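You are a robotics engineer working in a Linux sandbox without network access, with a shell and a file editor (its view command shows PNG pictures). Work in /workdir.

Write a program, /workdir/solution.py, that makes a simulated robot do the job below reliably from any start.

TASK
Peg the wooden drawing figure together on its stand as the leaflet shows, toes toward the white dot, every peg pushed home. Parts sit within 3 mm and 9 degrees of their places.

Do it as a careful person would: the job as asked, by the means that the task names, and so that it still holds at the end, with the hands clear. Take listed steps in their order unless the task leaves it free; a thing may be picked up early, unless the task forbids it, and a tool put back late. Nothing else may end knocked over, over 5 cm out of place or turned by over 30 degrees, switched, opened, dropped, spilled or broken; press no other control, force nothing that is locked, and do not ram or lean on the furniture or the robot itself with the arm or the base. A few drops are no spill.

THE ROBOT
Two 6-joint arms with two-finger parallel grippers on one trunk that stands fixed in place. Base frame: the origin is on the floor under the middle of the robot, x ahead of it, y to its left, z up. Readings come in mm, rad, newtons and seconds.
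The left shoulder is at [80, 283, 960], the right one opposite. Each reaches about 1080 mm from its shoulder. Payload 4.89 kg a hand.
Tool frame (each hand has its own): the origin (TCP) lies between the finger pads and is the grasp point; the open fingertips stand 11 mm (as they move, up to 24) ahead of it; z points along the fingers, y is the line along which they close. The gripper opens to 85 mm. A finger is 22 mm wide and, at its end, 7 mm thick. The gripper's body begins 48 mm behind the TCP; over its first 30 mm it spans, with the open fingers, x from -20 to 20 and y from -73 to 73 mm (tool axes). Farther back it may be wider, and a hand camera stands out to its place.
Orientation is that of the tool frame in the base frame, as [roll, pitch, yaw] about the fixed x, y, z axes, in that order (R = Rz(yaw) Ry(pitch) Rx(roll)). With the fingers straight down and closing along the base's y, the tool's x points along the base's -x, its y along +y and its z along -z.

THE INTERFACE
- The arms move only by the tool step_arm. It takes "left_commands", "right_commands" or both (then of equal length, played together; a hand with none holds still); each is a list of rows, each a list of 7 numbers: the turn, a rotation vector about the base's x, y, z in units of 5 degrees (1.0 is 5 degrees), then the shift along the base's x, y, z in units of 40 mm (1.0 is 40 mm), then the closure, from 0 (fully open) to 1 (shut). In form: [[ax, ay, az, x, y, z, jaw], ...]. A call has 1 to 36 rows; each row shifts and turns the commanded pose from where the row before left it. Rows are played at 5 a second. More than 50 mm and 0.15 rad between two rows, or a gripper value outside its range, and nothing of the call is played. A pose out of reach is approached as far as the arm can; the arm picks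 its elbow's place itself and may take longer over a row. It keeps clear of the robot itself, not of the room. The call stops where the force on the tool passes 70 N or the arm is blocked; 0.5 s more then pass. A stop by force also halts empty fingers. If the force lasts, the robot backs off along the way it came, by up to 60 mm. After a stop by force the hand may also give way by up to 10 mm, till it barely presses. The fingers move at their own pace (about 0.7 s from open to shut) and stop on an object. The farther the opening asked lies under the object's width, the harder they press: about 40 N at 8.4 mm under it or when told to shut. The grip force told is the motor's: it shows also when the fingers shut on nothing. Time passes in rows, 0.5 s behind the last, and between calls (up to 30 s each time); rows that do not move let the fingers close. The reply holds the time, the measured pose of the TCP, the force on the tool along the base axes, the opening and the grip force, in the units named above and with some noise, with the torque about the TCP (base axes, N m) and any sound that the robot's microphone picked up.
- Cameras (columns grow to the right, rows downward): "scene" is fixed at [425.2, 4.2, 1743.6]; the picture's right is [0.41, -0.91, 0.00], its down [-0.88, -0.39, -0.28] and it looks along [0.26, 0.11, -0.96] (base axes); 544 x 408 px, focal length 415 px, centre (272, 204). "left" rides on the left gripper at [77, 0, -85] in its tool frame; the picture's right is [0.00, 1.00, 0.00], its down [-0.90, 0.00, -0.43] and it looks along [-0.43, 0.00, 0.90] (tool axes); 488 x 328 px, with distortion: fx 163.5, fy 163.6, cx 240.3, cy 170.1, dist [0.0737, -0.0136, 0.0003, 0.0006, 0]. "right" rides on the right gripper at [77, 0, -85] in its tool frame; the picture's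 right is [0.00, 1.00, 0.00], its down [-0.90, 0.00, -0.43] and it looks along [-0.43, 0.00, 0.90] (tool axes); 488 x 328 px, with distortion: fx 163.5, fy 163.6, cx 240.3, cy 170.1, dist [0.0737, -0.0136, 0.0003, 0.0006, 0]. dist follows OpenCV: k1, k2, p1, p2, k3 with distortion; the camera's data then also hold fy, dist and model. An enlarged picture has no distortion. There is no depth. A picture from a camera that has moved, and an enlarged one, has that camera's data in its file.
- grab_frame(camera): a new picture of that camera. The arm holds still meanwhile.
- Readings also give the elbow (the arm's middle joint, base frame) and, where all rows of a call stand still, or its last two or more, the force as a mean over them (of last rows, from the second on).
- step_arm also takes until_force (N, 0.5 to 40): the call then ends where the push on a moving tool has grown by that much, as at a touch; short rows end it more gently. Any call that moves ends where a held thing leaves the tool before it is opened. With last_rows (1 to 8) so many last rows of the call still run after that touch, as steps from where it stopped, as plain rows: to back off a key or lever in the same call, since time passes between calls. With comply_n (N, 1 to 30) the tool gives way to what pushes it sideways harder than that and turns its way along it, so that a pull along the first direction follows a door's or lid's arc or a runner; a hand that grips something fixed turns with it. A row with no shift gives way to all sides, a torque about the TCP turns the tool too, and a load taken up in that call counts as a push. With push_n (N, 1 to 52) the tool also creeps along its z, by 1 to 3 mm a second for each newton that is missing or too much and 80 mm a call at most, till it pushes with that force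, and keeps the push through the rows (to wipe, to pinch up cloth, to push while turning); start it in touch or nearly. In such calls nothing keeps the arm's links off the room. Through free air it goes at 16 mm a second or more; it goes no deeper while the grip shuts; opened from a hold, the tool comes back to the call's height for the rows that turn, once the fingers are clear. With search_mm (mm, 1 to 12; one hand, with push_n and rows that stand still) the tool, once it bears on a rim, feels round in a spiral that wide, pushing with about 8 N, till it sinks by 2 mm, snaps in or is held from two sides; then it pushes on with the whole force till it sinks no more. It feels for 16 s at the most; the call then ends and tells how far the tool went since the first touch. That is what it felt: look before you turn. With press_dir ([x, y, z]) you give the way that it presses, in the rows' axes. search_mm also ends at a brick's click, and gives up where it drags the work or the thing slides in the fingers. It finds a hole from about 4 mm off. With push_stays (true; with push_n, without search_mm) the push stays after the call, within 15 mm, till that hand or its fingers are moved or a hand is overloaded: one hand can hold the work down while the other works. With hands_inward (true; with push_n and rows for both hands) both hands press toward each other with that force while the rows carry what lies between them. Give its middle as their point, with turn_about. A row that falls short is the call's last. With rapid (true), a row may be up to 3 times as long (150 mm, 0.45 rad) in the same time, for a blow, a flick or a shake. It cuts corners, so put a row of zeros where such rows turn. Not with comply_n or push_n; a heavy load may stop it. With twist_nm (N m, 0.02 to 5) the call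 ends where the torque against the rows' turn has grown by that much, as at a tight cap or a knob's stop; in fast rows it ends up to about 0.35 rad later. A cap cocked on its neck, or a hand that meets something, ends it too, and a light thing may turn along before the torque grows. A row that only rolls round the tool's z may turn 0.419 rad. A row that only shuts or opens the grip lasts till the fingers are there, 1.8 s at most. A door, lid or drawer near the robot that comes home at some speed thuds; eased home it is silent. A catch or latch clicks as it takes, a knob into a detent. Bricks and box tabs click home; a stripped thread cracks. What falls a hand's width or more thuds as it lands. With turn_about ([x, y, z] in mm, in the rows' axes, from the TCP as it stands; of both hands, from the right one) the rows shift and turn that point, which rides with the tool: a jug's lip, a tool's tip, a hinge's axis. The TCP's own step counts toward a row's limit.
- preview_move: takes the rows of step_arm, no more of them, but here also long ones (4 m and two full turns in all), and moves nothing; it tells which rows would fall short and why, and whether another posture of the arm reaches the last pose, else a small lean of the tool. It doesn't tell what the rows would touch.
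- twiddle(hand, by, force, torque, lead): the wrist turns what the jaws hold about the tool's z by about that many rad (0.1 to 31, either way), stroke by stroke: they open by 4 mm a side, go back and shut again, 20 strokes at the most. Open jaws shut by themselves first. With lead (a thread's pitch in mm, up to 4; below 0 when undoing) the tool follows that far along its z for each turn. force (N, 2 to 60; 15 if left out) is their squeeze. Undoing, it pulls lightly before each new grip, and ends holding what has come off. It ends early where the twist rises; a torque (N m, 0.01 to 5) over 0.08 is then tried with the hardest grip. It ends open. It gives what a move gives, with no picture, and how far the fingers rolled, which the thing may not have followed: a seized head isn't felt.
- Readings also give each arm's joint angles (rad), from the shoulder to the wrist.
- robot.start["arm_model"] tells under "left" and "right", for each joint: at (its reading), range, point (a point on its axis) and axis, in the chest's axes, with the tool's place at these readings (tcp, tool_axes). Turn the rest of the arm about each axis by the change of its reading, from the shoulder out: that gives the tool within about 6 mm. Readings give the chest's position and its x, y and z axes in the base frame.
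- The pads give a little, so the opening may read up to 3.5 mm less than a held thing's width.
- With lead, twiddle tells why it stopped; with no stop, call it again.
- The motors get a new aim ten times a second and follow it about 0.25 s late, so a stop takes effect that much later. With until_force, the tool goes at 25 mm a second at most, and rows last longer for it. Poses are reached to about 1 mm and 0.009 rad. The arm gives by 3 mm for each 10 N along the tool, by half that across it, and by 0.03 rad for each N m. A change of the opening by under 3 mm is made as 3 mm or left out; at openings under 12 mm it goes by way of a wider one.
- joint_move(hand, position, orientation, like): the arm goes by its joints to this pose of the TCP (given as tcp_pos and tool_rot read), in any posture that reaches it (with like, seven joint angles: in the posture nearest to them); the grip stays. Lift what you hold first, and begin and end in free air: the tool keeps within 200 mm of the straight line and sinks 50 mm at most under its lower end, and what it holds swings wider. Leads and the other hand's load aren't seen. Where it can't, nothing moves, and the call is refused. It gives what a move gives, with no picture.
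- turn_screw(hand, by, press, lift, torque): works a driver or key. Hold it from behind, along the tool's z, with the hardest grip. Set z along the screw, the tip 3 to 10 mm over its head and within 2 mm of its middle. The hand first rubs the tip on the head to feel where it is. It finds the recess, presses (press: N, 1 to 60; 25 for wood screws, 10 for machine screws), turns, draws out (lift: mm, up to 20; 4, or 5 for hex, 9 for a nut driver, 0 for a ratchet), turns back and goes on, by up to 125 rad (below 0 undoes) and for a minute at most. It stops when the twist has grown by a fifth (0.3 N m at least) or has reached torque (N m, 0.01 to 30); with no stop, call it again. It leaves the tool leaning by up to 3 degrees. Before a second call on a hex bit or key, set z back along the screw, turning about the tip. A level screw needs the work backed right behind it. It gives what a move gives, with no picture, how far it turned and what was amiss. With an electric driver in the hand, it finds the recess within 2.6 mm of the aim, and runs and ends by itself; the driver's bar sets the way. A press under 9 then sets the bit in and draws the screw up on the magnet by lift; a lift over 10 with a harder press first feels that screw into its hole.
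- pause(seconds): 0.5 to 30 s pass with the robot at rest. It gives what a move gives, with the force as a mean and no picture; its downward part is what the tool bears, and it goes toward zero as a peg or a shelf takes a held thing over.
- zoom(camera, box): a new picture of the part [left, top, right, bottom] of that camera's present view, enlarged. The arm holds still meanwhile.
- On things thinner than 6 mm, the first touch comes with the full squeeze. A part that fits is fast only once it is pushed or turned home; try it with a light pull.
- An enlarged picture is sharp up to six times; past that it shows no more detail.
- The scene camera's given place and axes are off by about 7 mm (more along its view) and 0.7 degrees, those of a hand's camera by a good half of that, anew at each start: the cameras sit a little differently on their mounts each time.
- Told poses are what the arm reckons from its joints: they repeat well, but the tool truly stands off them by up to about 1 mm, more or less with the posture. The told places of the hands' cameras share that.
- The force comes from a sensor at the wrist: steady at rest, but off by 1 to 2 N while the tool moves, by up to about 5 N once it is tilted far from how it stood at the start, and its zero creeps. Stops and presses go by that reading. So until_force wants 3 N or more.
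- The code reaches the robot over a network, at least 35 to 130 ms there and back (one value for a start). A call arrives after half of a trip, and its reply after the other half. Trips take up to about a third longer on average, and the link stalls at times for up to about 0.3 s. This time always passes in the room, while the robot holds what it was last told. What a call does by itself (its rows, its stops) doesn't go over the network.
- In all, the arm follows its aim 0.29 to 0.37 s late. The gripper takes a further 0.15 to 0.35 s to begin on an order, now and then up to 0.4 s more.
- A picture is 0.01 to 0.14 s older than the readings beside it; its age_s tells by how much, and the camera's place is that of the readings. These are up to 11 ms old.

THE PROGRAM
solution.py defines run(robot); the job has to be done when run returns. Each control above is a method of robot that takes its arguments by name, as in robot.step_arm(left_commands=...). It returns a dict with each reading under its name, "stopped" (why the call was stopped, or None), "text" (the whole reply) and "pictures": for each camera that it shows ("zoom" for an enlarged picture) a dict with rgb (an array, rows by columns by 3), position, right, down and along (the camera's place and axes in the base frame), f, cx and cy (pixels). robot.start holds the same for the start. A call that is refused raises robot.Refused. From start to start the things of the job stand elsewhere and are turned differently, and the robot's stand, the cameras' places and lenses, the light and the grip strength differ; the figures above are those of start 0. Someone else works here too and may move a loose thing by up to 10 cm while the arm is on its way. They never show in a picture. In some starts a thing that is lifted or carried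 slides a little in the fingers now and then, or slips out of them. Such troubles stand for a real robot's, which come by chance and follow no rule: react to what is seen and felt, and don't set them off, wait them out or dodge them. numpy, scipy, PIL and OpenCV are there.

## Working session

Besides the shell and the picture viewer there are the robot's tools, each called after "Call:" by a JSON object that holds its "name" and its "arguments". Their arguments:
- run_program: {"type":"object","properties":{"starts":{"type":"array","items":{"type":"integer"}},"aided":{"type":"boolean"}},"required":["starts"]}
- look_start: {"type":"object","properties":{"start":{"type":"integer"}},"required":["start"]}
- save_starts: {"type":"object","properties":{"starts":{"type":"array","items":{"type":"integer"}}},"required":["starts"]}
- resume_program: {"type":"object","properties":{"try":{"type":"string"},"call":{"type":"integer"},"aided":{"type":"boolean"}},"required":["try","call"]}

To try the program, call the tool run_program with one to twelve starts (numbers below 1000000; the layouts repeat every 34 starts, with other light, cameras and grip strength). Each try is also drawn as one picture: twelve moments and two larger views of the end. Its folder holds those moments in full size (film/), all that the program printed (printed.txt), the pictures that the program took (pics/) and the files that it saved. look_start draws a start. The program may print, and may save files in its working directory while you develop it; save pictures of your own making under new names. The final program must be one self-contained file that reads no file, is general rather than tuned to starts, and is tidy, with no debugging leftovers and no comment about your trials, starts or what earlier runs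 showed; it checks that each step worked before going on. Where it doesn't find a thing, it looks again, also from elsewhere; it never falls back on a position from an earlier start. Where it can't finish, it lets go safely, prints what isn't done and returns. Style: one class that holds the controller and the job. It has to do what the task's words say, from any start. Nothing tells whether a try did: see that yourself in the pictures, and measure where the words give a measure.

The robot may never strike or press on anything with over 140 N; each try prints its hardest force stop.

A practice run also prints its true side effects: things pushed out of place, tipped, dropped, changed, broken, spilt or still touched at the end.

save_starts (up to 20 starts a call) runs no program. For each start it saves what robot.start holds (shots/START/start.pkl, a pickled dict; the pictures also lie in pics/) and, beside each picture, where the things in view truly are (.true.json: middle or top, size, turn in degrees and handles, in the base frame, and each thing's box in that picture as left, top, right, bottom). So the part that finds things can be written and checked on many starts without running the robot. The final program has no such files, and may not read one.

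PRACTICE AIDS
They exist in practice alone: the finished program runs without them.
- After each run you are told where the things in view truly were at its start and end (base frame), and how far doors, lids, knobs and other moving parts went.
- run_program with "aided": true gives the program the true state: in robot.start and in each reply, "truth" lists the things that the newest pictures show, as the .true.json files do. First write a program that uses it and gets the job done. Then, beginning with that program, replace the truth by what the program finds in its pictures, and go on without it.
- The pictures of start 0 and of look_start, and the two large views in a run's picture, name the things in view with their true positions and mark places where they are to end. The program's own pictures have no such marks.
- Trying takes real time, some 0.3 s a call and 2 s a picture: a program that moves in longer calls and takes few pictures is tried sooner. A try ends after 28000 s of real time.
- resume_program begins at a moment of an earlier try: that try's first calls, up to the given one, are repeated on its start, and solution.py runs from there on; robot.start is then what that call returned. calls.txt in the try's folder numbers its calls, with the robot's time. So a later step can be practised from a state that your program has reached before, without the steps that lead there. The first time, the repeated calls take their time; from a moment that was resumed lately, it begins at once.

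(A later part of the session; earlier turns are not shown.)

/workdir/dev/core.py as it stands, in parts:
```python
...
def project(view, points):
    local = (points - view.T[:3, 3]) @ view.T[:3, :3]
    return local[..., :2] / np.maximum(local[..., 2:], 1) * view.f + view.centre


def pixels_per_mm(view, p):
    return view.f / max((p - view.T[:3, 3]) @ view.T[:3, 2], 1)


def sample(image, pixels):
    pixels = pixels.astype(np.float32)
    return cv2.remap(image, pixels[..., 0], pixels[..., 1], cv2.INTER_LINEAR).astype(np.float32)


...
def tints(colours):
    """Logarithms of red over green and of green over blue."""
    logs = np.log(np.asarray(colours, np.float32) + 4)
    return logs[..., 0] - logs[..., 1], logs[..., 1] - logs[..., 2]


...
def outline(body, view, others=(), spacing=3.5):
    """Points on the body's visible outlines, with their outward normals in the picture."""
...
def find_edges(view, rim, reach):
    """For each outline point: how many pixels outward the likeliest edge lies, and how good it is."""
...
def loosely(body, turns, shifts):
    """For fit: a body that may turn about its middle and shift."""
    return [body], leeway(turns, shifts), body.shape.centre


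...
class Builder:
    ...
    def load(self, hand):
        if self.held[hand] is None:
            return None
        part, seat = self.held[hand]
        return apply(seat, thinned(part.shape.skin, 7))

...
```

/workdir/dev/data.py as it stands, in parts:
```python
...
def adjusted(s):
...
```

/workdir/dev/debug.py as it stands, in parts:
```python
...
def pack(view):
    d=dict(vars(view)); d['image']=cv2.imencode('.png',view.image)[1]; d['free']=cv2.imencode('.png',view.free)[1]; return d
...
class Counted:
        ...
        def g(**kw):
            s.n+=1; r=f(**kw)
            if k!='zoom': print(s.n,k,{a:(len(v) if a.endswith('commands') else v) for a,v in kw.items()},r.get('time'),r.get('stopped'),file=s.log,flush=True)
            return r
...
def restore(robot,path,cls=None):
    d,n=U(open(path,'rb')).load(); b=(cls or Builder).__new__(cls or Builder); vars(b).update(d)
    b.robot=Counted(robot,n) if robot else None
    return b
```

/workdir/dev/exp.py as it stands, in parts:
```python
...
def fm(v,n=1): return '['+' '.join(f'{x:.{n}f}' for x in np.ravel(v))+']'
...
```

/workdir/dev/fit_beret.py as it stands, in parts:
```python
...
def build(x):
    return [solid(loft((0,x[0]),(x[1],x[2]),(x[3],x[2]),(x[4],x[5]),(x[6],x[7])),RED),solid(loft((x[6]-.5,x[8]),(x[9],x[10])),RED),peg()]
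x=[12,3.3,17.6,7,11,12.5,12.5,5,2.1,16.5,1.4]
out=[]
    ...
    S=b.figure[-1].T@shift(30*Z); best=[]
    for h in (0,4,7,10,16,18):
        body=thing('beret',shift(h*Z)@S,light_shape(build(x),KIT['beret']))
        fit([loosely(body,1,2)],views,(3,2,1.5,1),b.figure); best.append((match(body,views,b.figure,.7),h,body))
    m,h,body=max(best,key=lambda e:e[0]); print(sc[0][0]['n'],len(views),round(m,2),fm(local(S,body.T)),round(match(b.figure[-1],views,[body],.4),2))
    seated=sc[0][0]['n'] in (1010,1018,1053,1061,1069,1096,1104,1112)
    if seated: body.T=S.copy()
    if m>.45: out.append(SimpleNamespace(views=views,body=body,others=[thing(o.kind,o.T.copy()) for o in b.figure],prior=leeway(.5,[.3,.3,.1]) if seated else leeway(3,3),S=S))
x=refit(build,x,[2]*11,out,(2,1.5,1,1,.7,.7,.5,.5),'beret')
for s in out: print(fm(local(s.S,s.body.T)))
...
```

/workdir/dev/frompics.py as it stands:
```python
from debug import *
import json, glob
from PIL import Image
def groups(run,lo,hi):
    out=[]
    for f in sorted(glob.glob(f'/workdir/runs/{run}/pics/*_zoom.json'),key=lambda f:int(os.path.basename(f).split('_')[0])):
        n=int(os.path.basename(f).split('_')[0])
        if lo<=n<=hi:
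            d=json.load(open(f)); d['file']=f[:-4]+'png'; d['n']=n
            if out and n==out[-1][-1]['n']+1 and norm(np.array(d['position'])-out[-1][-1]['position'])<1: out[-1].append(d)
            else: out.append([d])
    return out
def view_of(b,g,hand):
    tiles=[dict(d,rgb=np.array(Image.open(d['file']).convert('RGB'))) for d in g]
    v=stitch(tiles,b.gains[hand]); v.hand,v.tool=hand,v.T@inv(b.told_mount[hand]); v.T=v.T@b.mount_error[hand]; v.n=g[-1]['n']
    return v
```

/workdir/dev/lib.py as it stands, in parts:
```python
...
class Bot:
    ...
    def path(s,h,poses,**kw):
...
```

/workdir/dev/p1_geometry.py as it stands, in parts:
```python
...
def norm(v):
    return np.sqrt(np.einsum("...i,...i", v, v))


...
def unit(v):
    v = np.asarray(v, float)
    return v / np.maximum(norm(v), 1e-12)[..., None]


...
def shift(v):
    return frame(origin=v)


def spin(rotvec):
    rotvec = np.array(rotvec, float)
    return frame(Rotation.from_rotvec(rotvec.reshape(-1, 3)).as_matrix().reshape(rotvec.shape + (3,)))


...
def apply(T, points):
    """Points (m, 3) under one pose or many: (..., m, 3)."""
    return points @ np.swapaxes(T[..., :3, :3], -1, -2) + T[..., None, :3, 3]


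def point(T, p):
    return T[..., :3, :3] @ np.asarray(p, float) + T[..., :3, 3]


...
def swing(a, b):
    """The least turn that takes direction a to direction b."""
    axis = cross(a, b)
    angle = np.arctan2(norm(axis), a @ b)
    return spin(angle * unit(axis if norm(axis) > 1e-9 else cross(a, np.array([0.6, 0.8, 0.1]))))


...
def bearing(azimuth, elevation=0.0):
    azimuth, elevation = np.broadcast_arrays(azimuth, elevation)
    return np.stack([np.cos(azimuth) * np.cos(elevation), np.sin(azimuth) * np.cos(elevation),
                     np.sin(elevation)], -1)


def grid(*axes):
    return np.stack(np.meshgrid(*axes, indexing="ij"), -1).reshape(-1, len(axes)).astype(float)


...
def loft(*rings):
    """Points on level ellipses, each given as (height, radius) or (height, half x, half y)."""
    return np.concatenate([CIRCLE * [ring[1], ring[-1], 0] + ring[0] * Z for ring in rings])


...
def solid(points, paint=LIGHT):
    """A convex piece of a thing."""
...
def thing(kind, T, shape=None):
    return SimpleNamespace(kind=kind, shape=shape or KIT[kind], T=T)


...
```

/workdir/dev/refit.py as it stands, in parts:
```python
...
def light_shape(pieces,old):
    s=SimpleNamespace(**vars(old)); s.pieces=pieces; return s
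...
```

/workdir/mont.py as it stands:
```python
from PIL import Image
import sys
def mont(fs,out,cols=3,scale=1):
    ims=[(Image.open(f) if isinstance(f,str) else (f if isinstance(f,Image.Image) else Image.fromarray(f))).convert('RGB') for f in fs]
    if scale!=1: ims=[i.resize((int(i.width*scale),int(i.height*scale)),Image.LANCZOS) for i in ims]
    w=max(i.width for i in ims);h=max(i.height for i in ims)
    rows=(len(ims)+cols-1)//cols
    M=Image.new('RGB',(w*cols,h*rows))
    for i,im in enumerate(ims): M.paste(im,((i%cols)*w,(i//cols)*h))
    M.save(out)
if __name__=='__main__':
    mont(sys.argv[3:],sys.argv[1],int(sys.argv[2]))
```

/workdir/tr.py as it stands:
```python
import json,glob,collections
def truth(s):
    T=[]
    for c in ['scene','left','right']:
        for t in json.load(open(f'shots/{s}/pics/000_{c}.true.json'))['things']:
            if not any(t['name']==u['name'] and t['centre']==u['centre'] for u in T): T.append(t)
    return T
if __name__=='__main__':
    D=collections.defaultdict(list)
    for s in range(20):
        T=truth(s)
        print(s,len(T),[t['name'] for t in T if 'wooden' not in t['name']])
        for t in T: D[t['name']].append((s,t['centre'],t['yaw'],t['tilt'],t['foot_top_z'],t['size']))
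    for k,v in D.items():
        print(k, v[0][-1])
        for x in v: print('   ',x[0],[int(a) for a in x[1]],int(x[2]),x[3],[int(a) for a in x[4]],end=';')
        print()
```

View /workdir/v.png

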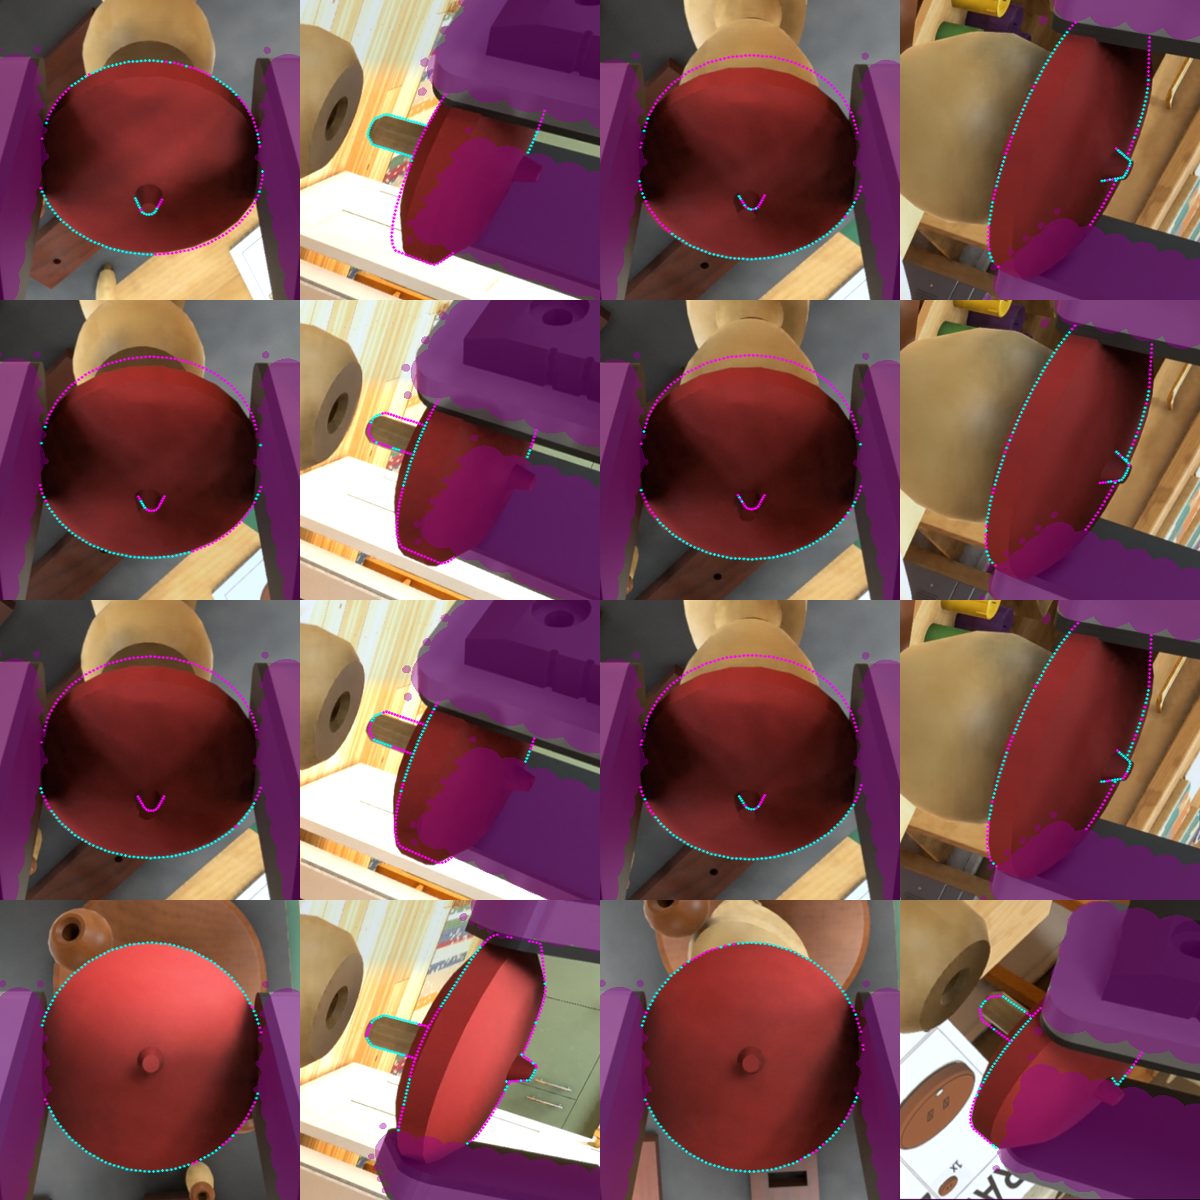

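```bash
cd /workdir/dev && cat > /tmp/rings.py <<'EOF'
import sys; sys.path.insert(0,'/workdir/dev')
from frompics import *
from exp import mont,fm
b=restore(None,'/workdir/runs/017_start1/ck_792.pkl')
gs={g[0]['n']:g for g in groups('017_start1',780,1700)}
head=b.figure[-1]
vs=[view_of(b,gs[n],'right') for n in (1165,1172)]; own=view_of(b,gs[1161],'left')
c=point(head.T,46*Z); Ms=[]
for v in vs:
    p=project(v,np.array([c,c+10*Z])); a=np.degrees(np.arctan2(*(p[1]-p[0])[::-1]))+90
    s=600/46/pixels_per_mm(v,c); M=cv2.getRotationMatrix2D(tuple(p[0]),a,s); M[:,2]+=300-p[0]; Ms.append(M)
def tri(ps):
    A=0;B=0
    for v,M,p in zip(vs,Ms,ps):
        u=cv2.invertAffineTransform(M)@[*p,1]; d=unit(v.T[:3,:3]@np.r_[(u-v.centre)/v.f,1]); Pm=np.eye(3)-np.outer(d,d); A=A+Pm;B=B+Pm@v.T[:3,3]
    return np.linalg.solve(A,B)
tip=tri([(322,417),(317,410)]); top=tri([(317,57),(317,55)]); print(tip,top,norm(top-tip))
T=shift(tip)@swing(Z,unit(top-tip))@shift(10*Z)
rings=eval(sys.argv[1]); ims=[]
p=project(own,c[None])[0]; s=600/46/pixels_per_mm(own,c)*.9; Ms.append(np.c_[np.eye(2)*s,300-p*s])
for v,M in zip(vs+[own],Ms):
    im=cv2.warpAffine(v.image,M,(600,600),flags=cv2.INTER_CUBIC); im=(255*(im/255.)**.7).astype(np.uint8)
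    for r in rings:
        P=apply(T,bearing(np.arange(64)*np.pi/32)*r[1]+r[0]*Z)
        for u in project(v,P)@M[:,:2].T+M[:,2]: cv2.circle(im,(int(u[0]*16),int(u[1]*16)),20,(0,255,255),-1,cv2.LINE_AA,4)
    ims.append(im)
mont(ims,'/workdir/v.png',2)
EOF
python3 /tmp/rings.py "[(0,12),(3.5,17.4),(7.3,17.4),(11.5,12.5),(13,2.1)]"
```

```text
[ 690.53   53.23 1034.27] [ 689.98   53.06 1060.13] 25.86588208232114
```

View /workdir/v.png

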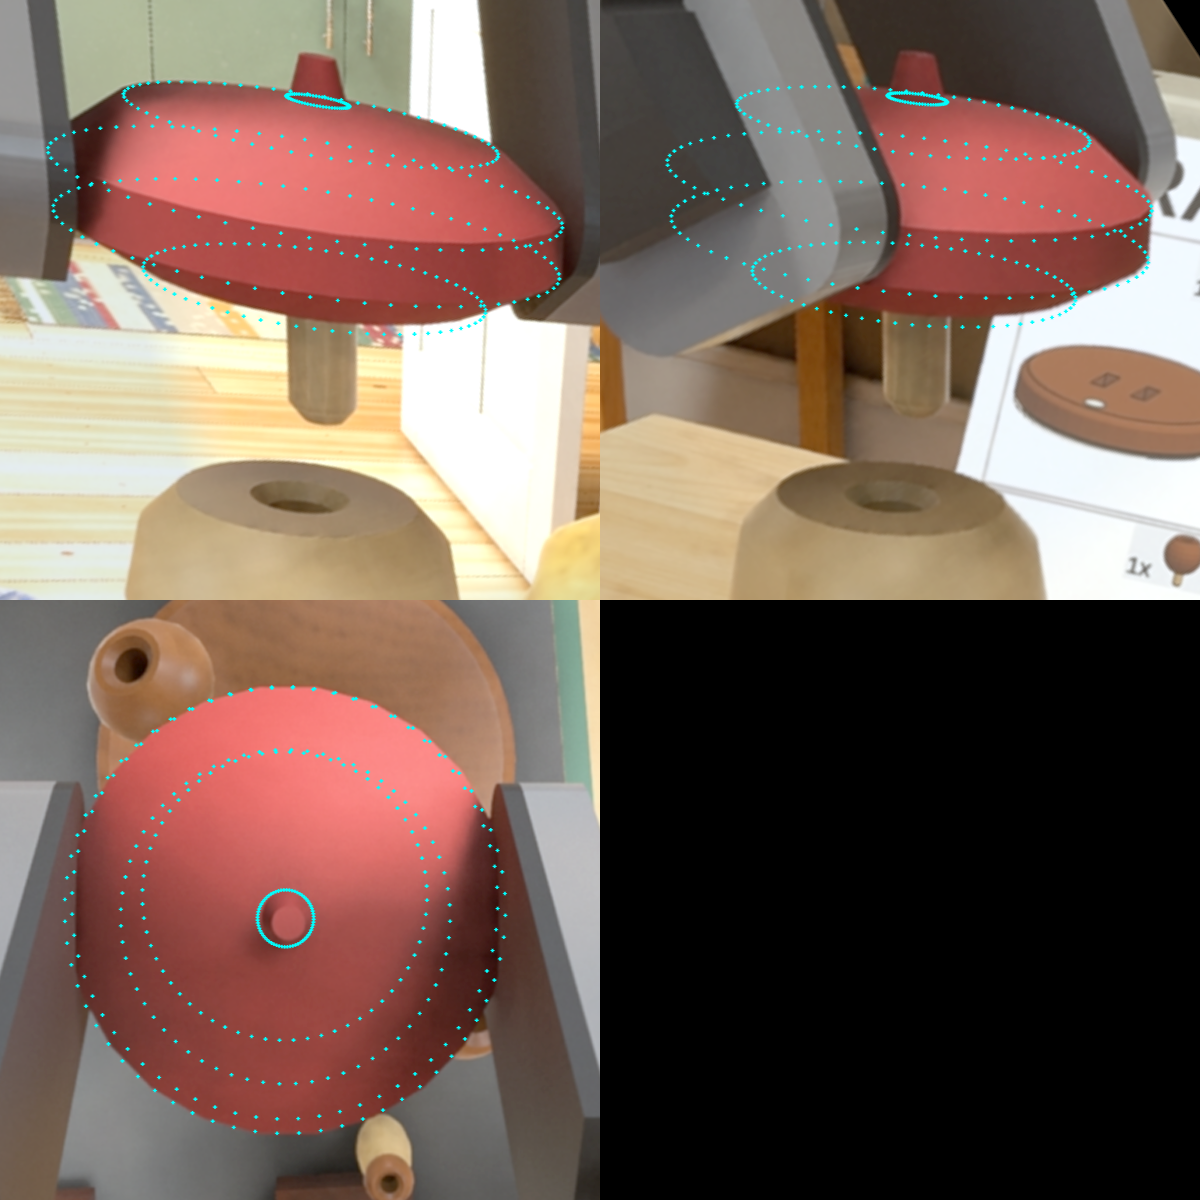

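```bash
cd /workdir/dev && python3 - <<'EOF'
s=open('fit_beret.py').read()
s=s.replace("x=[12,3.3,17.6,7,11,12.5,12.5,5,2.1,16.5,1.4]","x=[10.5,3.5,17.4,7.3,11.5,12.5,12.5,3,2.1,16,1.3]")
s=s.replace("""    for h in (0,4,7,10,16,18):
        body=thing('beret',shift(h*Z)@S,light_shape(build(x),KIT['beret']))
        fit([loosely(body,1,2)],views,(3,2,1.5,1),b.figure)""","""    for h,a,c in grid((0,5,10,16.5),(-7,0,7),(-7,0,7)):
        body=thing('beret',shift(h*Z)@S@spin(rad([a,c,0])),light_shape(build(x),KIT['beret']))
        fit([loosely(body,5,2)],views,(3,2,1.5,1,.7),b.figure[-1:])""")
s=s.replace("seated=sc[0][0]['n'] in (1010,1018,1053,1061,1069,1096,1104,1112)","seated=False")
s=s.replace("[2]*11","[.7]*11").replace("(2,1.5,1,1,.7,.7,.5,.5)","(1,1,.7,.7,.5,.5)")
open('fit_beret.py','w').write(s)
EOF
python3 fit_beret.py
```

```text
911 4 0.42 [-2.3 -2.1 -0.1 1.2 -2.4 15.5] 0.82
977 4 0.55 [5.1 8.0 0.2 1.2 -0.8 16.8] 0.77
1002 2 0.58 [-2.3 -3.2 0.3 -0.8 0.5 4.1] 0.75
1010 2 0.55 [-0.8 -1.0 0.3 -1.6 0.9 0.3] 0.65
1018 2 0.61 [-1.7 -1.9 0.4 -1.0 0.7 0.5] 0.71
1026 4 0.51 [-3.0 0.7 0.3 0.1 -0.6 16.2] 0.79
1053 2 0.56 [-0.4 -1.5 -0.1 -1.5 0.7 0.3] 0.68
1061 2 0.58 [-0.4 -1.9 0.1 -1.3 0.6 0.3] 0.72
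1069 2 0.57 [-0.4 -2.0 -0.0 -0.9 0.4 0.4] 0.75
1077 3 0.54 [0.2 -1.5 0.0 -1.0 0.0 16.4] 0.77
1096 2 0.57 [-1.4 -1.3 0.2 -1.8 1.0 0.4] 0.65
1104 2 0.58 [-1.1 -1.5 0.0 -1.2 0.7 0.4] 0.72
1112 2 0.57 [-1.4 -1.4 0.1 -1.1 0.7 0.4] 0.73
1161 3 0.58 [4.6 4.5 -0.1 -2.0 0.3 18.1] 0.78
1182 2 0.63 [-5.2 -4.3 -0.1 -0.5 1.1 6.7] 0.74
1192 3 0.61 [-5.3 -3.3 -0.7 -0.1 -0.4 15.8] 0.76
1211 2 0.69 [-4.1 -4.4 0.4 -0.9 0.7 6.2] 0.7
1219 3 0.61 [-3.8 -4.2 -0.1 1.6 -1.5 16.2] 0.78
1240 2 0.69 [-5.1 -3.5 0.8 0.3 -0.8 10.2] 0.66
1290 4 0.54 [0.5 -1.2 0.4 -0.3 1.1 16.9] 0.82
1319 2 0.68 [-1.2 -0.9 0.1 -0.7 0.9 1.0] 0.72
x [8.82 3.72 17.48 7.48 11.53 12.81 12.89 3.00 2.11 15.41 1.29] 
sd [0.31 0.08 0.03 0.13 0.11 0.26 0.15 0.68 0.15 0.13 0.14] 
match [0.45 0.53 0.52 0.56 0.48 0.53 0.54 0.53 0.51 0.54 0.53 0.55 0.53 0.59 0.55 0.66 0.58 0.67 0.49 0.64]
[6.6 8.2 0.4 1.4 -1.2 16.4]
[-2.4 -3.7 0.6 -0.8 0.5 3.9]
[-1.3 -2.3 0.6 -1.4 0.8 0.4]
[-1.6 -2.5 0.5 -0.9 0.7 0.3]
[-2.6 -2.3 0.3 -0.5 -0.6 15.8]
[-1.0 -3.0 0.2 -1.3 0.6 0.4]
[-0.9 -2.7 0.3 -1.2 0.6 0.3]
[-0.8 -2.6 0.2 -0.8 0.4 0.4]
[-1.2 -3.1 -0.1 -1.3 0.2 16.0]
[-1.7 -2.5 0.5 -1.7 1.0 0.4]
[-1.4 -2.4 0.3 -1.0 0.7 0.3]
[-1.4 -1.7 0.3 -1.0 0.6 0.2]
[4.7 4.6 -0.2 -2.0 0.3 17.8]
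[-6.4 -3.8 -0.1 -0.5 1.0 6.5]
[-5.6 -3.6 -0.8 -0.1 -0.4 15.7]
[-4.5 -4.2 0.4 -0.9 0.6 6.1]
[-3.9 -4.1 0.1 1.7 -1.5 16.0]
[-4.8 -4.6 1.2 0.5 -0.8 10.0]
[0.5 -0.2 0.6 -0.4 1.0 16.8]
[-1.3 -0.3 -0.1 -0.5 0.9 0.4]
```

View /workdir/v.png

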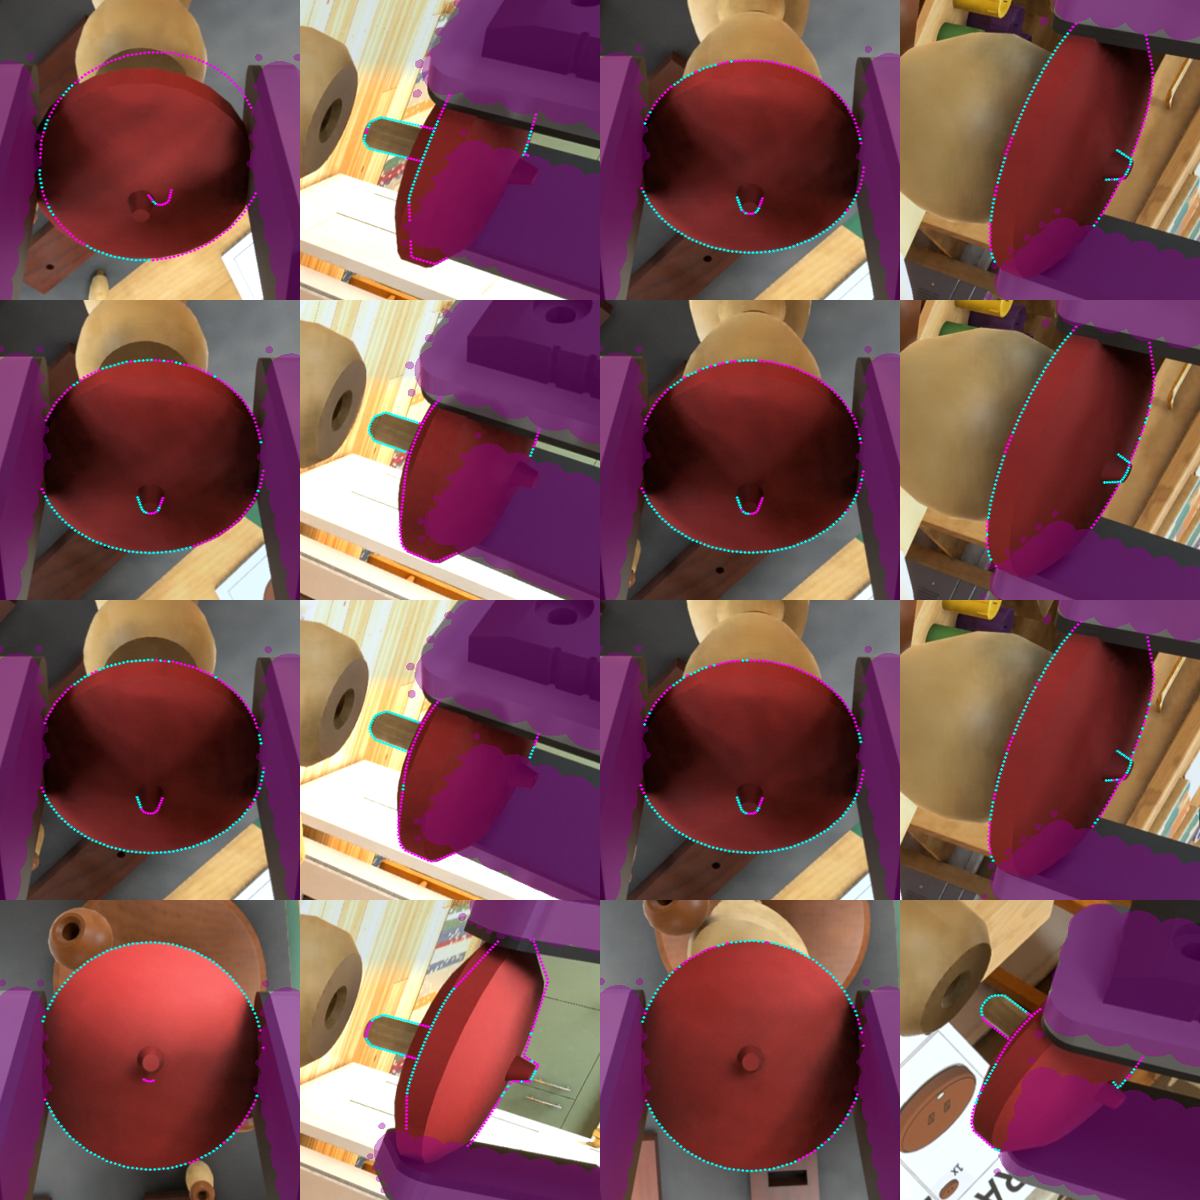

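```bash
cd /workdir/dev && cat >> fit_beret.py <<'EOF'
P(open('/tmp/beret_scenes.pkl','wb')).dump([([pack(v) for v in s.views],s.body.T,s.others,s.S) for s in out])
EOF
python3 fit_beret.py >/dev/null; python3 - <<'EOF'
from refit import *
sc=U(open('/tmp/beret_scenes.pkl','rb')).load()
x=[8.82,3.72,17.48,7.48,11.53,12.81,12.89,3.00,2.11,15.41,1.29]
pieces=[solid(loft((0,x[0]),(x[1],x[2]),(x[3],x[2]),(x[4],x[5]),(x[6],x[7])),RED),solid(loft((x[6]-.5,x[8]),(x[9],x[10])),RED),peg()]
views,T,others,S=sc[4]
body=thing('beret',T,light_shape(pieces,KIT['beret']))
for v in map(unpack,views[:2]):
    rim=outline(body,v,others); o,q=find_edges(v,rim,.7); print('scale',rim.scale)
    for i in np.flatnonzero(rim.paints==RED)[::12]:
        px=project(v,rim.points[i])+(o[i]+np.array([-8,-5,-3,-2,2,5])[:,None])*rim.normals[i]
        c=sample(v.image,px[None])[0]; r,y=tints(c)
        print(f'{o[i]:.1f} q{q[i]:.2f}',c[[0,3,4,5]].astype(int).tolist(),fm(np.degrees(np.arctan2(y,r))[:4],0),fm(np.hypot(r,y)[:4],2))
EOF
```

```text
scale 8.709256936220486
-5.8 q0.23 [[33, 9, 6], [22, 5, 3], [49, 34, 33], [51, 37, 38]] [14 11 6 13] [1.08 1.00 1.10 1.09]
1.6 q0.13 [[78, 23, 18], [84, 31, 21], [170, 170, 128], [170, 172, 125]] [10 10 16 20] [1.13 1.09 1.05 0.98]
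1.0 q0.13 [[85, 27, 22], [99, 39, 28], [226, 191, 136], [231, 200, 140]] [9 9 10 19] [1.07 1.03 0.99 0.92]
-0.7 q0.69 [[104, 37, 35], [112, 45, 43], [99, 90, 91], [91, 94, 94]] [3 1 3 3] [0.97 0.97 0.93 0.86]
-0.3 q0.85 [[118, 43, 40], [120, 50, 48], [35, 10, 5], [62, 38, 30]] [4 3 3 3] [0.96 0.94 0.89 0.83]
-0.8 q0.71 [[130, 49, 47], [133, 55, 55], [68, 59, 60], [63, 64, 64]] [2 1 1 0] [0.93 0.93 0.90 0.84]
-1.3 q0.13 [[21, 3, 1], [16, 5, 2], [66, 50, 39], [64, 48, 35]] [15 0 9 27] [1.32 1.15 0.96 0.90]
-1.5 q0.13 [[137, 44, 41], [133, 49, 37], [229, 194, 138], [229, 195, 134]] [3 5 8 15] [1.08 1.05 1.03 0.98]
-0.2 q0.13 [[157, 48, 41], [153, 51, 41], [91, 62, 35], [87, 62, 35]] [7 7 8 11] [1.14 1.15 1.13 1.07]
-0.7 q0.10 [[152, 44, 35], [146, 46, 35], [92, 61, 34], [88, 63, 36]] [10 9 9 13] [1.20 1.22 1.22 1.13]
-0.3 q0.13 [[109, 32, 23], [99, 32, 24], [129, 127, 127], [125, 128, 129]] [14 16 15 13] [1.18 1.19 1.22 1.08]
1.2 q0.11 [[32, 8, 5], [22, 5, 1], [41, 21, 14], [42, 23, 17]] [15 25 20 29] [1.14 1.21 1.17 1.21]
-1.2 q0.03 [[87, 29, 25], [82, 26, 22], [77, 25, 20], [77, 24, 21]] [7 7 10 8] [1.02 1.03 1.04 1.06]
scale 7.389883755850257
3.4 q0.00 [[93, 90, 87], [92, 89, 85], [89, 86, 83], [88, 85, 82]] [46 57 46 54] [0.05 0.04 0.05 0.05]
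2.3 q0.13 [[92, 31, 26], [96, 42, 34], [255, 255, 255], [255, 255, 255]] [9 12 14 14] [1.02 1.00 0.92 0.80]
0.6 q0.13 [[103, 36, 30], [105, 45, 36], [254, 251, 243], [230, 212, 189]] [9 11 11 14] [1.00 0.97 0.93 0.82]
3.1 q0.13 [[101, 34, 28], [101, 43, 29], [255, 254, 254], [255, 255, 255]] [10 11 16 24] [1.03 1.05 0.93 0.88]
4.0 q0.13 [[101, 36, 26], [103, 40, 25], [249, 222, 185], [245, 225, 192]] [17 16 21 25] [1.01 0.98 0.97 0.98]
2.7 q0.11 [[90, 29, 21], [86, 30, 20], [106, 80, 51], [109, 82, 52]] [15 15 15 20] [1.08 1.07 1.06 1.03]
```

```bash
cd /workdir/dev && cat data.py && cat t_find.py | head -50 && sed -n 1,251p p4_survey.py
```

```text
import sys,glob,os; sys.path.insert(0,'/workdir/dev'); sys.path.insert(0,'/workdir')
from debug import *
from mont import mont
import tr
os.chdir('/workdir')
RUNS={5:'007',3:'008',7:'008',8:'008',9:'008',10:'008',**{s:'010' for s in (0,1,2,4,11,12,13,14,15,16,18,19)}}
def load(s):
    d=pickle.load(open(f'runs/{RUNS[s]}_start{s}/survey.pkl','rb'))
    return SimpleNamespace(views=[unpack(v) for v in d['views']],stand=thing('stand',d['stand']),table=d['table'],cal=d['cal'])
def kind_of(name): return {'waist ball':'waist','red beret':'beret','figure stand':'stand'}.get(name,name.replace('wooden ',''))
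def true_parts(s): return [(kind_of(t['name']),np.array(t['centre'],float),t['yaw'],t['tilt']) for t in tr.truth(s)]

def adjusted(s):
    f=f'pics/adj{s}.pkl'; D=load(s)
    if not os.path.exists(f):
        y=D.stand.T[1,3]; region=np.array([[560,y-540],[1030,y+470]])
        board,racks=find_board(D.views,region,D.table); allv=[unpack(v) for v in D.cal]+D.views; st=D.stand
        G=[(racks,leeway([.01,.01,1],3)),([st],leeway([.01,.01,1],3))]
        fit(G,allv,(2,1.5,1,1),mounts=[([v for v in allv if v.hand==h],leeway(.5,3)) for h in SIDE])
        fit(G,allv,(1.5,1,.7),mounts=[([v],leeway(.06,.5)) for v in allv])
        pickle.dump(([v.T for v in D.views],racks[0].T@shift(-RACK_PLACES[0]),st.T),open(f,'wb'))
    Ts,D.board,D.stand.T=pickle.load(open(f,'rb'))
    for v,T in zip(D.views,Ts): v.T=T
    D.racks=[thing('rack',D.board@shift(p)) for p in RACK_PLACES]
    return D
from data import *
WANT=[k for k,n,_ in STEPS for _ in range(n)]
for s in map(int,sys.argv[1:]):
    D=adjusted(s); t=time.time(); y=D.stand.T[1,3]; region=np.array([[560,y-540],[1030,y+470]])
    board,racks=D.board,D.racks
    furn,spots=find_clutter(D.views,board)
    region=board[:2,3]+[[-205,-500],[215,430]]
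    parts=found=find_parts(D.views,region,WANT,[D.stand]+racks,board,spots,np.random.default_rng(0))
    pickle.dump((board,[(p.kind,p.T,p.match) for p in parts]),open(f'pics/found{s}.pkl','wb'))
    msg=[]
    def mid(p): c=np.concatenate([q.points for q in p.shape.pieces]); return point(p.T,(c.min(0)+c.max(0))/2)
    for k,c,yaw,tilt in true_parts(s):
        if k=='stand': continue
        ps=[p for p in parts if p.kind==k]; p=min(ps,key=lambda p:norm(mid(p)-c)) if ps else None
        if p is None: msg.append(f'NO {k} {c} t{tilt}'); continue
        ti=np.degrees(np.arccos(np.clip(p.T[2,2],-1,1)))
        if norm(mid(p)-c)>(3.5 if k=='beret' else 2.5) or abs(ti-tilt)>5: msg.append(f'BAD {k} {c} t{tilt}: d{mid(p)-c} t{ti:.0f} m{p.match:.2f}')
    print(s,f'{time.time()-t:.0f}s',len(parts),'low',[(p.kind,round(float(p.match),2)) for p in sorted(parts,key=lambda p:p.match)[:3]],'extra',[(p.kind,round(float(p.match),2),middle(p).round().tolist()) for p in found if not any(p is q for q in parts)],*msg,sep=' ',flush=True)
# ---------------------------------------------------------------- finding loose parts

TABLE_GUESS = 730.0                             # only to aim the first pictures; it is measured then
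REGION = np.array([[560.0, -560.0], [1040.0, 620.0]])   # the part of the table that the arms can work on
AROUND_BOARD = np.array([[-205, -500], [215, 430]])     # where parts are looked for, from the board's middle
FIELD = np.array([1.32, 0.9])                   # tangents of half a hand camera's field of view
# Azimuth and elevation of the camera from the stand, its distance, and the roll of the wrist.
CALIBRATION_VIEWS = [(180, 75, 240, 0), (150, 75, 370, -70), (100, 50, 250, -130), (200, 45, 250, -150),
                     (150, 45, 240, -50), (110, 50, 250, 30), (180, 70, 240, 90), (215, 50, 250, 60)]
# Where the camera goes for a survey: x, y from the stand, and height over the table.
STATIONS = np.array([(540, 0, 270), (540, 240, 270), (560, 460, 270), (700, 330, 300), (880, 440, 270),
                     (880, 160, 270), (720, 0, 300), (880, -160, 270), (880, -480, 270), (700, -340, 300),
                     (560, -490, 270), (540, -240, 270)], float)
CELL = 2.0                                      # size of the cells in which space is carved
SPREAD = grid(*[(-2.5, 0, 2.5)] * 3)
FAINT = 0.4                                     # the least fill at which a part is looked for
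LEAFLET = np.arange(0, 290, 8)[:, None] * [0.55, 0, 1]      # up the leaflet's easel, from its foot
Setback = RuntimeError


def layer(view, image):
    """A picture of half the size with what is free to see, as a weight, in one more channel."""
    image = np.dstack([image * view.free[..., None], view.free]).astype(np.float32)
    small = (255 * cv2.pyrDown(image)).astype(np.uint8)
    return SimpleNamespace(T=view.T, f=view.f / 2, centre=view.centre / 2, image=small)


def mean_plan(layers, region, height):
    """The mean of the layers on a level plane, where enough of them show it."""
    size = ((region[1] - region[0]) / CELL).astype(int)
    total = sum(plan_of(one, one.image, region[0], size, height, CELL).astype(np.float32) for one in layers) / 255
    return total[..., :-1] / np.maximum(total[..., -1:], 2.5)


def opened(mask, width):
    return cv2.morphologyEx(mask.astype(np.uint8), cv2.MORPH_OPEN, np.ones((int(width / CELL) | 1,) * 2)) > 0


def find_board(views, region, table):
    """The pose of the felt board's top, found by the racks on it, and these racks."""
    height = table + BOARD_HEIGHT
    plan = mean_plan([layer(view, looks_like(view.image, MAHOGANY)[..., None]) for view in views],
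                     region, height + RACK_HEIGHT)[..., 0]
    plan = cv2.blur(plan, (5, 5)) - 0.4
    tops = (RACK_PLACES[:, None] + grid(np.linspace(-18, 18, 5), np.linspace(-103, 103, 24), [0])).reshape(-1, 3)
    best = (0, None)
    for turn in spin(rad(np.arange(-20, 21))[:, None] * Z):
        kernel = np.zeros((401, 401), np.float32)
        kernel[tuple((apply(turn, tops)[:, :2] / CELL + 200.5).astype(int).T)] = 1 / len(tops)
        score = cv2.filter2D(plan, -1, kernel, borderType=cv2.BORDER_CONSTANT)
        if score.max() > best[0]:
            place = region[0] + CELL * np.array(np.unravel_index(score.argmax(), score.shape))
            best = (score.max(), shift(np.append(place, height)) @ turn)
    if best[0] < 0.2:
        raise Setback("the board was not found")
    racks = [thing("rack", best[1] @ shift(place)) for place in RACK_PLACES]
    fit([(racks, leeway([0.01, 0.01, 2], [4, 4, 0.1]), -RACK_PLACES[0])], views, (4, 2, 1))
    return racks[0].T @ shift(-RACK_PLACES[0]), racks


def on_board(board, points, margin=0.0):
    return (np.abs((points - board[:3, 3]) @ board[:3, :2]) < BOARD + margin).all(-1)


def ground(board, stand, points, margin=0.0):
    """The height of the table, the board, the rack or the stand that lies under each point."""
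    local = (points - board[:3, 3]) @ board[:3, :2]
    on_rack = (np.abs(local[..., None, :] - RACK_PLACES[:, :2]) < KIT["rack"].corners[:, :2].max(0) + margin).all(-1)
    on_stand = norm(points[..., :2] - stand.T[:2, 3]) < stand.shape.corners[:, 0].max() + margin
    return board[2, 3] + np.select([on_stand, on_rack.any(-1), on_board(board, points, margin)],
                                   [STAND_HEIGHT, RACK_HEIGHT, 0], -BOARD_HEIGHT)


def find_clutter(views, board):
    """Points on what else stands round the board (the leaflet behind it, heaps beside it), and what they cover."""
    table = board[2, 3] - BOARD_HEIGHT
    region = board[:2, 3] + np.array([[-BOARD[0], -BOARD[1] - 150], [BOARD[0] + 170, BOARD[1] + 200]])
    layers = []
    for view in views:
        redness, yellowness = tints(view.image)
        layers.append(layer(view, np.dstack([((yellowness < 0.17) | (yellowness > 0.55)) & (redness > -0.12)])))
    spots = grid(*[low + CELL * np.arange(int((high - low) / CELL)) for low, high in region.T], [table])
    odd = mean_plan(layers, region, table)[..., 0] > 0.5
    odd = opened(odd & ~on_board(board, spots, 4).reshape(odd.shape), 30)
    spots[:, 2] += np.minimum(10 + CELL * ndimage.distance_transform_edt(odd).ravel(), 80)
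    spots = spots[odd.ravel()]
    behind = (spots - board[:3, 3]) @ board[:3, :2]
    behind = (behind[:, 0] > BOARD[0]) & (np.abs(behind[:, 1]) < BOARD[1] - 30)
    foot = spots[behind][np.unique(spots[behind, 1] // 6, return_index=True)[1]] * [1, 1, 0] + [-3, 0, table]
    heaps = thinned(spots[~behind], 7)
    return np.r_[(foot[:, None] + LEAFLET).reshape(-1, 3), heaps, (heaps + heaps * [1, 1, 0] + table * Z) / 2], thinned(spots, 9)


def foreground(view, board):
    """How much each pixel looks like a part's light wood, brown wood or red felt, as a layer.

    The bare table has the colour of the light wood; it is told by being a wide area with no edge in it.
    """
    maps = np.dstack([looks_like(view.image, paint) for paint in (LIGHT, BROWN, RED)])
    scale = view.f / 1.1 / (view.T[2, 3] - board[2, 3])
    logs = cv2.GaussianBlur(np.log(view.image + np.float32(10)), (0, 0), 0.6 + 0.5 * scale)
    steep = np.hypot(*[cv2.Sobel(logs, -1, k, 1 - k) for k in (0, 1)]).max(2) / 8 * scale
    inland = cv2.distanceTransform(((steep < 0.035) & (maps.max(2) > 0.1)).astype(np.uint8), cv2.DIST_L2, 3)
    rim = project(view, apply(board, grid(*[np.linspace(3 - half, half - 3, 30) for half in BOARD], [0])))
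    cv2.fillConvexPoly(inland, cv2.convexHull(rim.clip(-2e4, 2e4).astype(np.int32)), 0)
    _, labels, sizes, _ = cv2.connectedComponentsWithStats((inland > 2.5 * scale).astype(np.uint8))
    wide = (sizes[:, 4] > 2500 * scale ** 2)[labels] & (labels > 0)
    maps *= (cv2.distanceTransform((~wide).astype(np.uint8), cv2.DIST_L2, 3) > 4.5 * scale)[..., None]
    return layer(view, maps)


def carve(views, region, board):
    """For each cell over the region and each paint of the parts, how sure it is to be filled: 0 to 255."""
    layers = [foreground(view, board) for view in views]
    slices = []
    for height in board[2, 3] - BOARD_HEIGHT + np.arange(0, 96, CELL):
        paints = mean_plan(layers, region, height)
        filled = paints.sum(-1, keepdims=True)
        slices.append((255 * ramp(filled, 0.5, 0.85) * ramp(paints, 0.1, 0.4)).astype(np.uint8))
    return SimpleNamespace(cells=np.stack(slices, 2), origin=np.append(region[0], board[2, 3] - BOARD_HEIGHT))


def cell_index(space, points):
    return tuple(np.moveaxis(((points - space.origin) / CELL + 0.5).astype(int).clip(
        0, np.array(space.cells.shape[:3]) - 1), -1, 0))


def probes(shape):
    """Points in the shape and round it, the paints that they ask for, and the weights of finding these."""
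    inner, outer = slice(None, None, len(shape.core) // 90 | 1), shape.halo[::len(shape.halo) // 50 | 1]
    count = len(shape.core[inner])
    return (np.r_[shape.core[inner], outer], np.r_[shape.paints[inner], [np.bincount(shape.paints).argmax()] * len(outer)],
            np.r_[np.full(count, 1 / count), np.full(len(outer), -0.6 / len(outer))].astype(np.float32) / 255)


def fill(space, shape, poses):
    """How well the shape fills the carved space at each pose, with nothing round it: up to 1."""
    points, paints, weights = probes(shape)
    return space.cells[cell_index(space, apply(poses, points)) + (paints,)] @ weights


def proposals(space, kinds, board, stand, region):
    """Parts at rest that would fit into the carved space."""
    columns = np.argwhere(space.cells.max((2, 3)) > 128)
    spots = np.c_[space.origin[:2] + CELL * columns, np.zeros(len(columns))]
    spots = spots[((spots[:, :2] > region[0]) & (spots[:, :2] < region[1])).all(1)]
    spots[:, 2] = ground(board, stand, spots)
    raised = spots[:, 2] > board[2, 3] + 1
    strides, found = np.array(space.cells.strides[:3]), []
    for shape, kind in ((KIT[kind], kind) for kind in kinds):
        points, paints, weights = probes(shape)
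        leaning = [point(spin(lean * unit(cross(up, Z))), up) for up in shape.rests for lean in (-0.25, 0.25)
                   if abs(up[2]) < 0.3 and shape.radius > 24]
        for way, up in enumerate(shape.rests + leaning):
            lying = swing(up, Z) @ shift(-shape.centre)
            lying = shift(-apply(lying, shape.corners)[:, 2].min() * Z) @ lying
            places = np.r_[spots, spots[raised] - (PEG if up[2] > 0.99 else RACK_HEIGHT) * Z]
            places = places[space.cells[cell_index(space, places + point(lying, shape.centre))].max(-1) > 128]
            count = 1 if shape.fold == 0 and abs(up[2]) > 0.99 else int(np.clip(shape.radius, 18, 40))
            full = np.pi if shape.fold == 2 and abs(up[2]) > 0.99 else 2 * np.pi
            turns = spin(np.linspace(0, full, count, endpoint=False)[:, None] * Z) @ lying
            starts = np.stack(cell_index(space, places), 1) @ strides
            offsets = np.round(apply(turns, points) / CELL).astype(int) @ strides + paints
            fills = np.stack([space.cells.take(starts[:, None] + row, mode="clip") @ weights for row in offsets], 1)
            tree = cKDTree(places)
            for _ in range(80):
                if fills.max(initial=0) < FAINT:
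                    break
                place, turn = np.unravel_index(fills.argmax(), fills.shape)
                found.append(thing(kind, shift(places[place]) @ turns[turn]))
                found[-1].way = (kind, way)
                alike = (turn + np.arange(-(count // 10), count // 10 + 1)) % count
                fills[np.ix_(tree.query_ball_point(places[place], 10), alike)] = 0
    return found


def settle(space, part, random):
    """Shakes the part's pose into the carved space."""
    for size in (1, 1, 0.7, 0.5, 0.3):
        twists = random.normal(0, size, (80, 6)) * np.repeat([3 / part.shape.radius, 1.5], 3)
        fills = fill(space, part.shape, nudged(part.T, twists, middle(part)))
        part.T = nudged(part.T, twists[np.argsort(fills)[-10:]].mean(0), middle(part))


def nearest_views(views, p, count):
    showing = [view for view in views if sample(view.free, project(view, p[None])[None])[0, 0] > 0.5]
    return sorted(showing, key=lambda view: norm(view.T[:3, 3] - p) ** 2 / (view.T[2, 3] - p[2]) / view.f)[:count]


def best_rival(rivals, views, others):
    """Of several guesses at one place, the one that the views bear out best, fitted to them; or None."""
    for keep, count, reaches in ((6, 4, (3, 2)), (1, 7, (2, 1.5, 1))):
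        for part in rivals:
            fit([loosely(part, 15, 5)], views[:count], reaches, others)
            met, length = evidence(part, views[:count], others, 0.6).sum(0)
            part.match, part.score = met / (length + 5), met - 1.2 * (length - met)
        rivals = sorted((part for part in rivals if part.match > 0.3), key=lambda part: -part.score)[:keep]
    return rivals[0] if rivals and rivals[0].match > 0.5 else None


def find_parts(views, region, wanted, known, board, clutter, random):
    """The wanted kinds of part (a list with repeats) that the views show in the region.

    known: the things whose places are known, the stand first.
    """
    space, found = carve(views, region + [[-40], [40]], board), []

    def explain(body):
        space.cells[cell_index(space, (apply(body.T, body.shape.core)[:, None] + SPREAD).reshape(-1, 3))] = 0

    def worth(part):
        return (fill(space, part.shape, part.T) - FAINT + 0.05) * part.shape.volume ** 0.25

    def missing():
        sure = [part.kind for part in found if part.match > 0.6]
        return [kind for kind in sorted(set(wanted)) if sure.count(kind) < wanted.count(kind)]

    for body in known:
        if body.kind != "rack":
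            explain(body)
    space.cells[cell_index(space, (clutter[:, None] + 2 * grid(*[range(-6, 7)] * 2, [0])).reshape(-1, 3))[:2]] = 0
    for _ in range(3):
        options, before, misses = proposals(space, missing(), board, known[0], region), len(found), 0
        centres, worths = np.reshape([middle(part) for part in options], (-1, 3)), np.array([*map(worth, options)])
        while misses < 14:
            needed = worths * np.isin([part.kind for part in options], missing())
            if not (needed > 0).any():
                break
            centre = centres[needed.argmax()]
            near = np.flatnonzero((norm(centres - centre) < 12) & (worths > 0.35 * needed.max()))
            rivals = [options[k] for k in near[np.argsort(-worths[near])]]
            ranks = [sum(one.way == part.way for one in rivals[:k]) for k, part in enumerate(rivals)]
            rivals = [rivals[k] for k in np.argsort(ranks, kind="stable")[:36]]
            worths[near] = 0
            for part in rivals[:3]:
                rivals.append(thing(part.kind, part.T))
                settle(space, rivals[-1], random)
            part = best_rival(rivals, nearest_views(views, centre, 7), known + found)
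            if part is None:
                misses += 1
                continue
            found.append(part)
            explain(part)
            for k in np.flatnonzero((norm(centres - centre) < 80) & (worths > 0)):
                worths[k] = worth(options[k])
        if len(found) == before:
            break
    return [part for kind in sorted(set(wanted)) for part in sorted(
        (part for part in found if part.kind == kind), key=lambda part: -part.match)[:wanted.count(kind)]]
```

```bash
cd /workdir/dev && python3 - <<'EOF'
from data import *
for s in (0,1,2,3,4,5,7,8,9,10,11,12,13,14,15,16,18,19):
    D=adjusted(s); board,ps=pickle.load(open(f'pics/found{s}.pkl','rb'))
    T=[p[1] for p in ps if p[0]=='beret'][0]; c=point(T,[0,0,5])
    row=[]
    for pts in (c+grid((-5,0,5),(-5,0,5),(-2,0,2)), apply(D.board,(RACK_PLACES[:,None]+grid((-15,15),np.arange(-100,100,10),[0])).reshape(-1,3))):
        cs=[]
        for v in D.views:
            px=project(v,pts)[None]; ok=sample(v.free,px)[0]>.99; cs.append(sample(v.image,px)[0][ok])
        cs=np.concatenate(cs); r,y=tints(cs); row+=[np.percentile(np.degrees(np.arctan2(y,r)),[15,50,85]).round().astype(int),np.percentile(np.hypot(r,y),[15,50,85]).round(2)]
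    print(s,*row)
EOF
```

```text
0 [3 4 5] [0.86 0.9  1.01] [16 21 26] [0.32 0.46 0.58]
1 [3 4 5] [0.95 0.98 1.04] [16 22 27] [0.3  0.46 0.59]
2 [2 3 4] [0.84 0.9  0.97] [15 21 26] [0.29 0.44 0.58]
3 [1 2 3] [0.91 0.95 0.98] [16 21 25] [0.33 0.43 0.55]
4 [3 4 5] [0.9  1.01 1.08] [17 23 29] [0.28 0.45 0.59]
5 [0 1 3] [0.95 0.99 1.05] [14 22 28] [0.3  0.46 0.62]
7 [2 4 6] [0.95 1.   1.09] [15 20 25] [0.28 0.44 0.58]
8 [2 3 4] [0.95 0.99 1.04] [14 20 26] [0.25 0.41 0.56]
9 [2 3 4] [0.87 0.94 1.03] [15 21 26] [0.29 0.4  0.53]
10 [1 2 4] [0.95 0.99 1.05] [14 21 26] [0.3  0.42 0.54]
11 [2 3 5] [0.92 1.01 1.06] [13 20 25] [0.29 0.41 0.54]
12 [1 2 5] [0.92 0.98 1.05] [15 22 27] [0.28 0.42 0.55]
13 [2 4 7] [0.44 0.83 0.99] [14 21 27] [0.18 0.39 0.53]
14 [2 3 4] [0.92 1.01 1.04] [15 22 27] [0.27 0.42 0.56]
15 [1 1 3] [0.83 0.92 1.02] [ 9 19 25] [0.18 0.39 0.53]
16 [2 4 4] [0.88 0.92 0.95] [13 20 26] [0.28 0.46 0.6 ]
18 [1 3 4] [0.82 0.9  1.01] [14 21 26] [0.28 0.45 0.58]
19 [2 3 4] [0.76 0.92 0.99] [18 22 26] [0.3  0.46 0.59]
```

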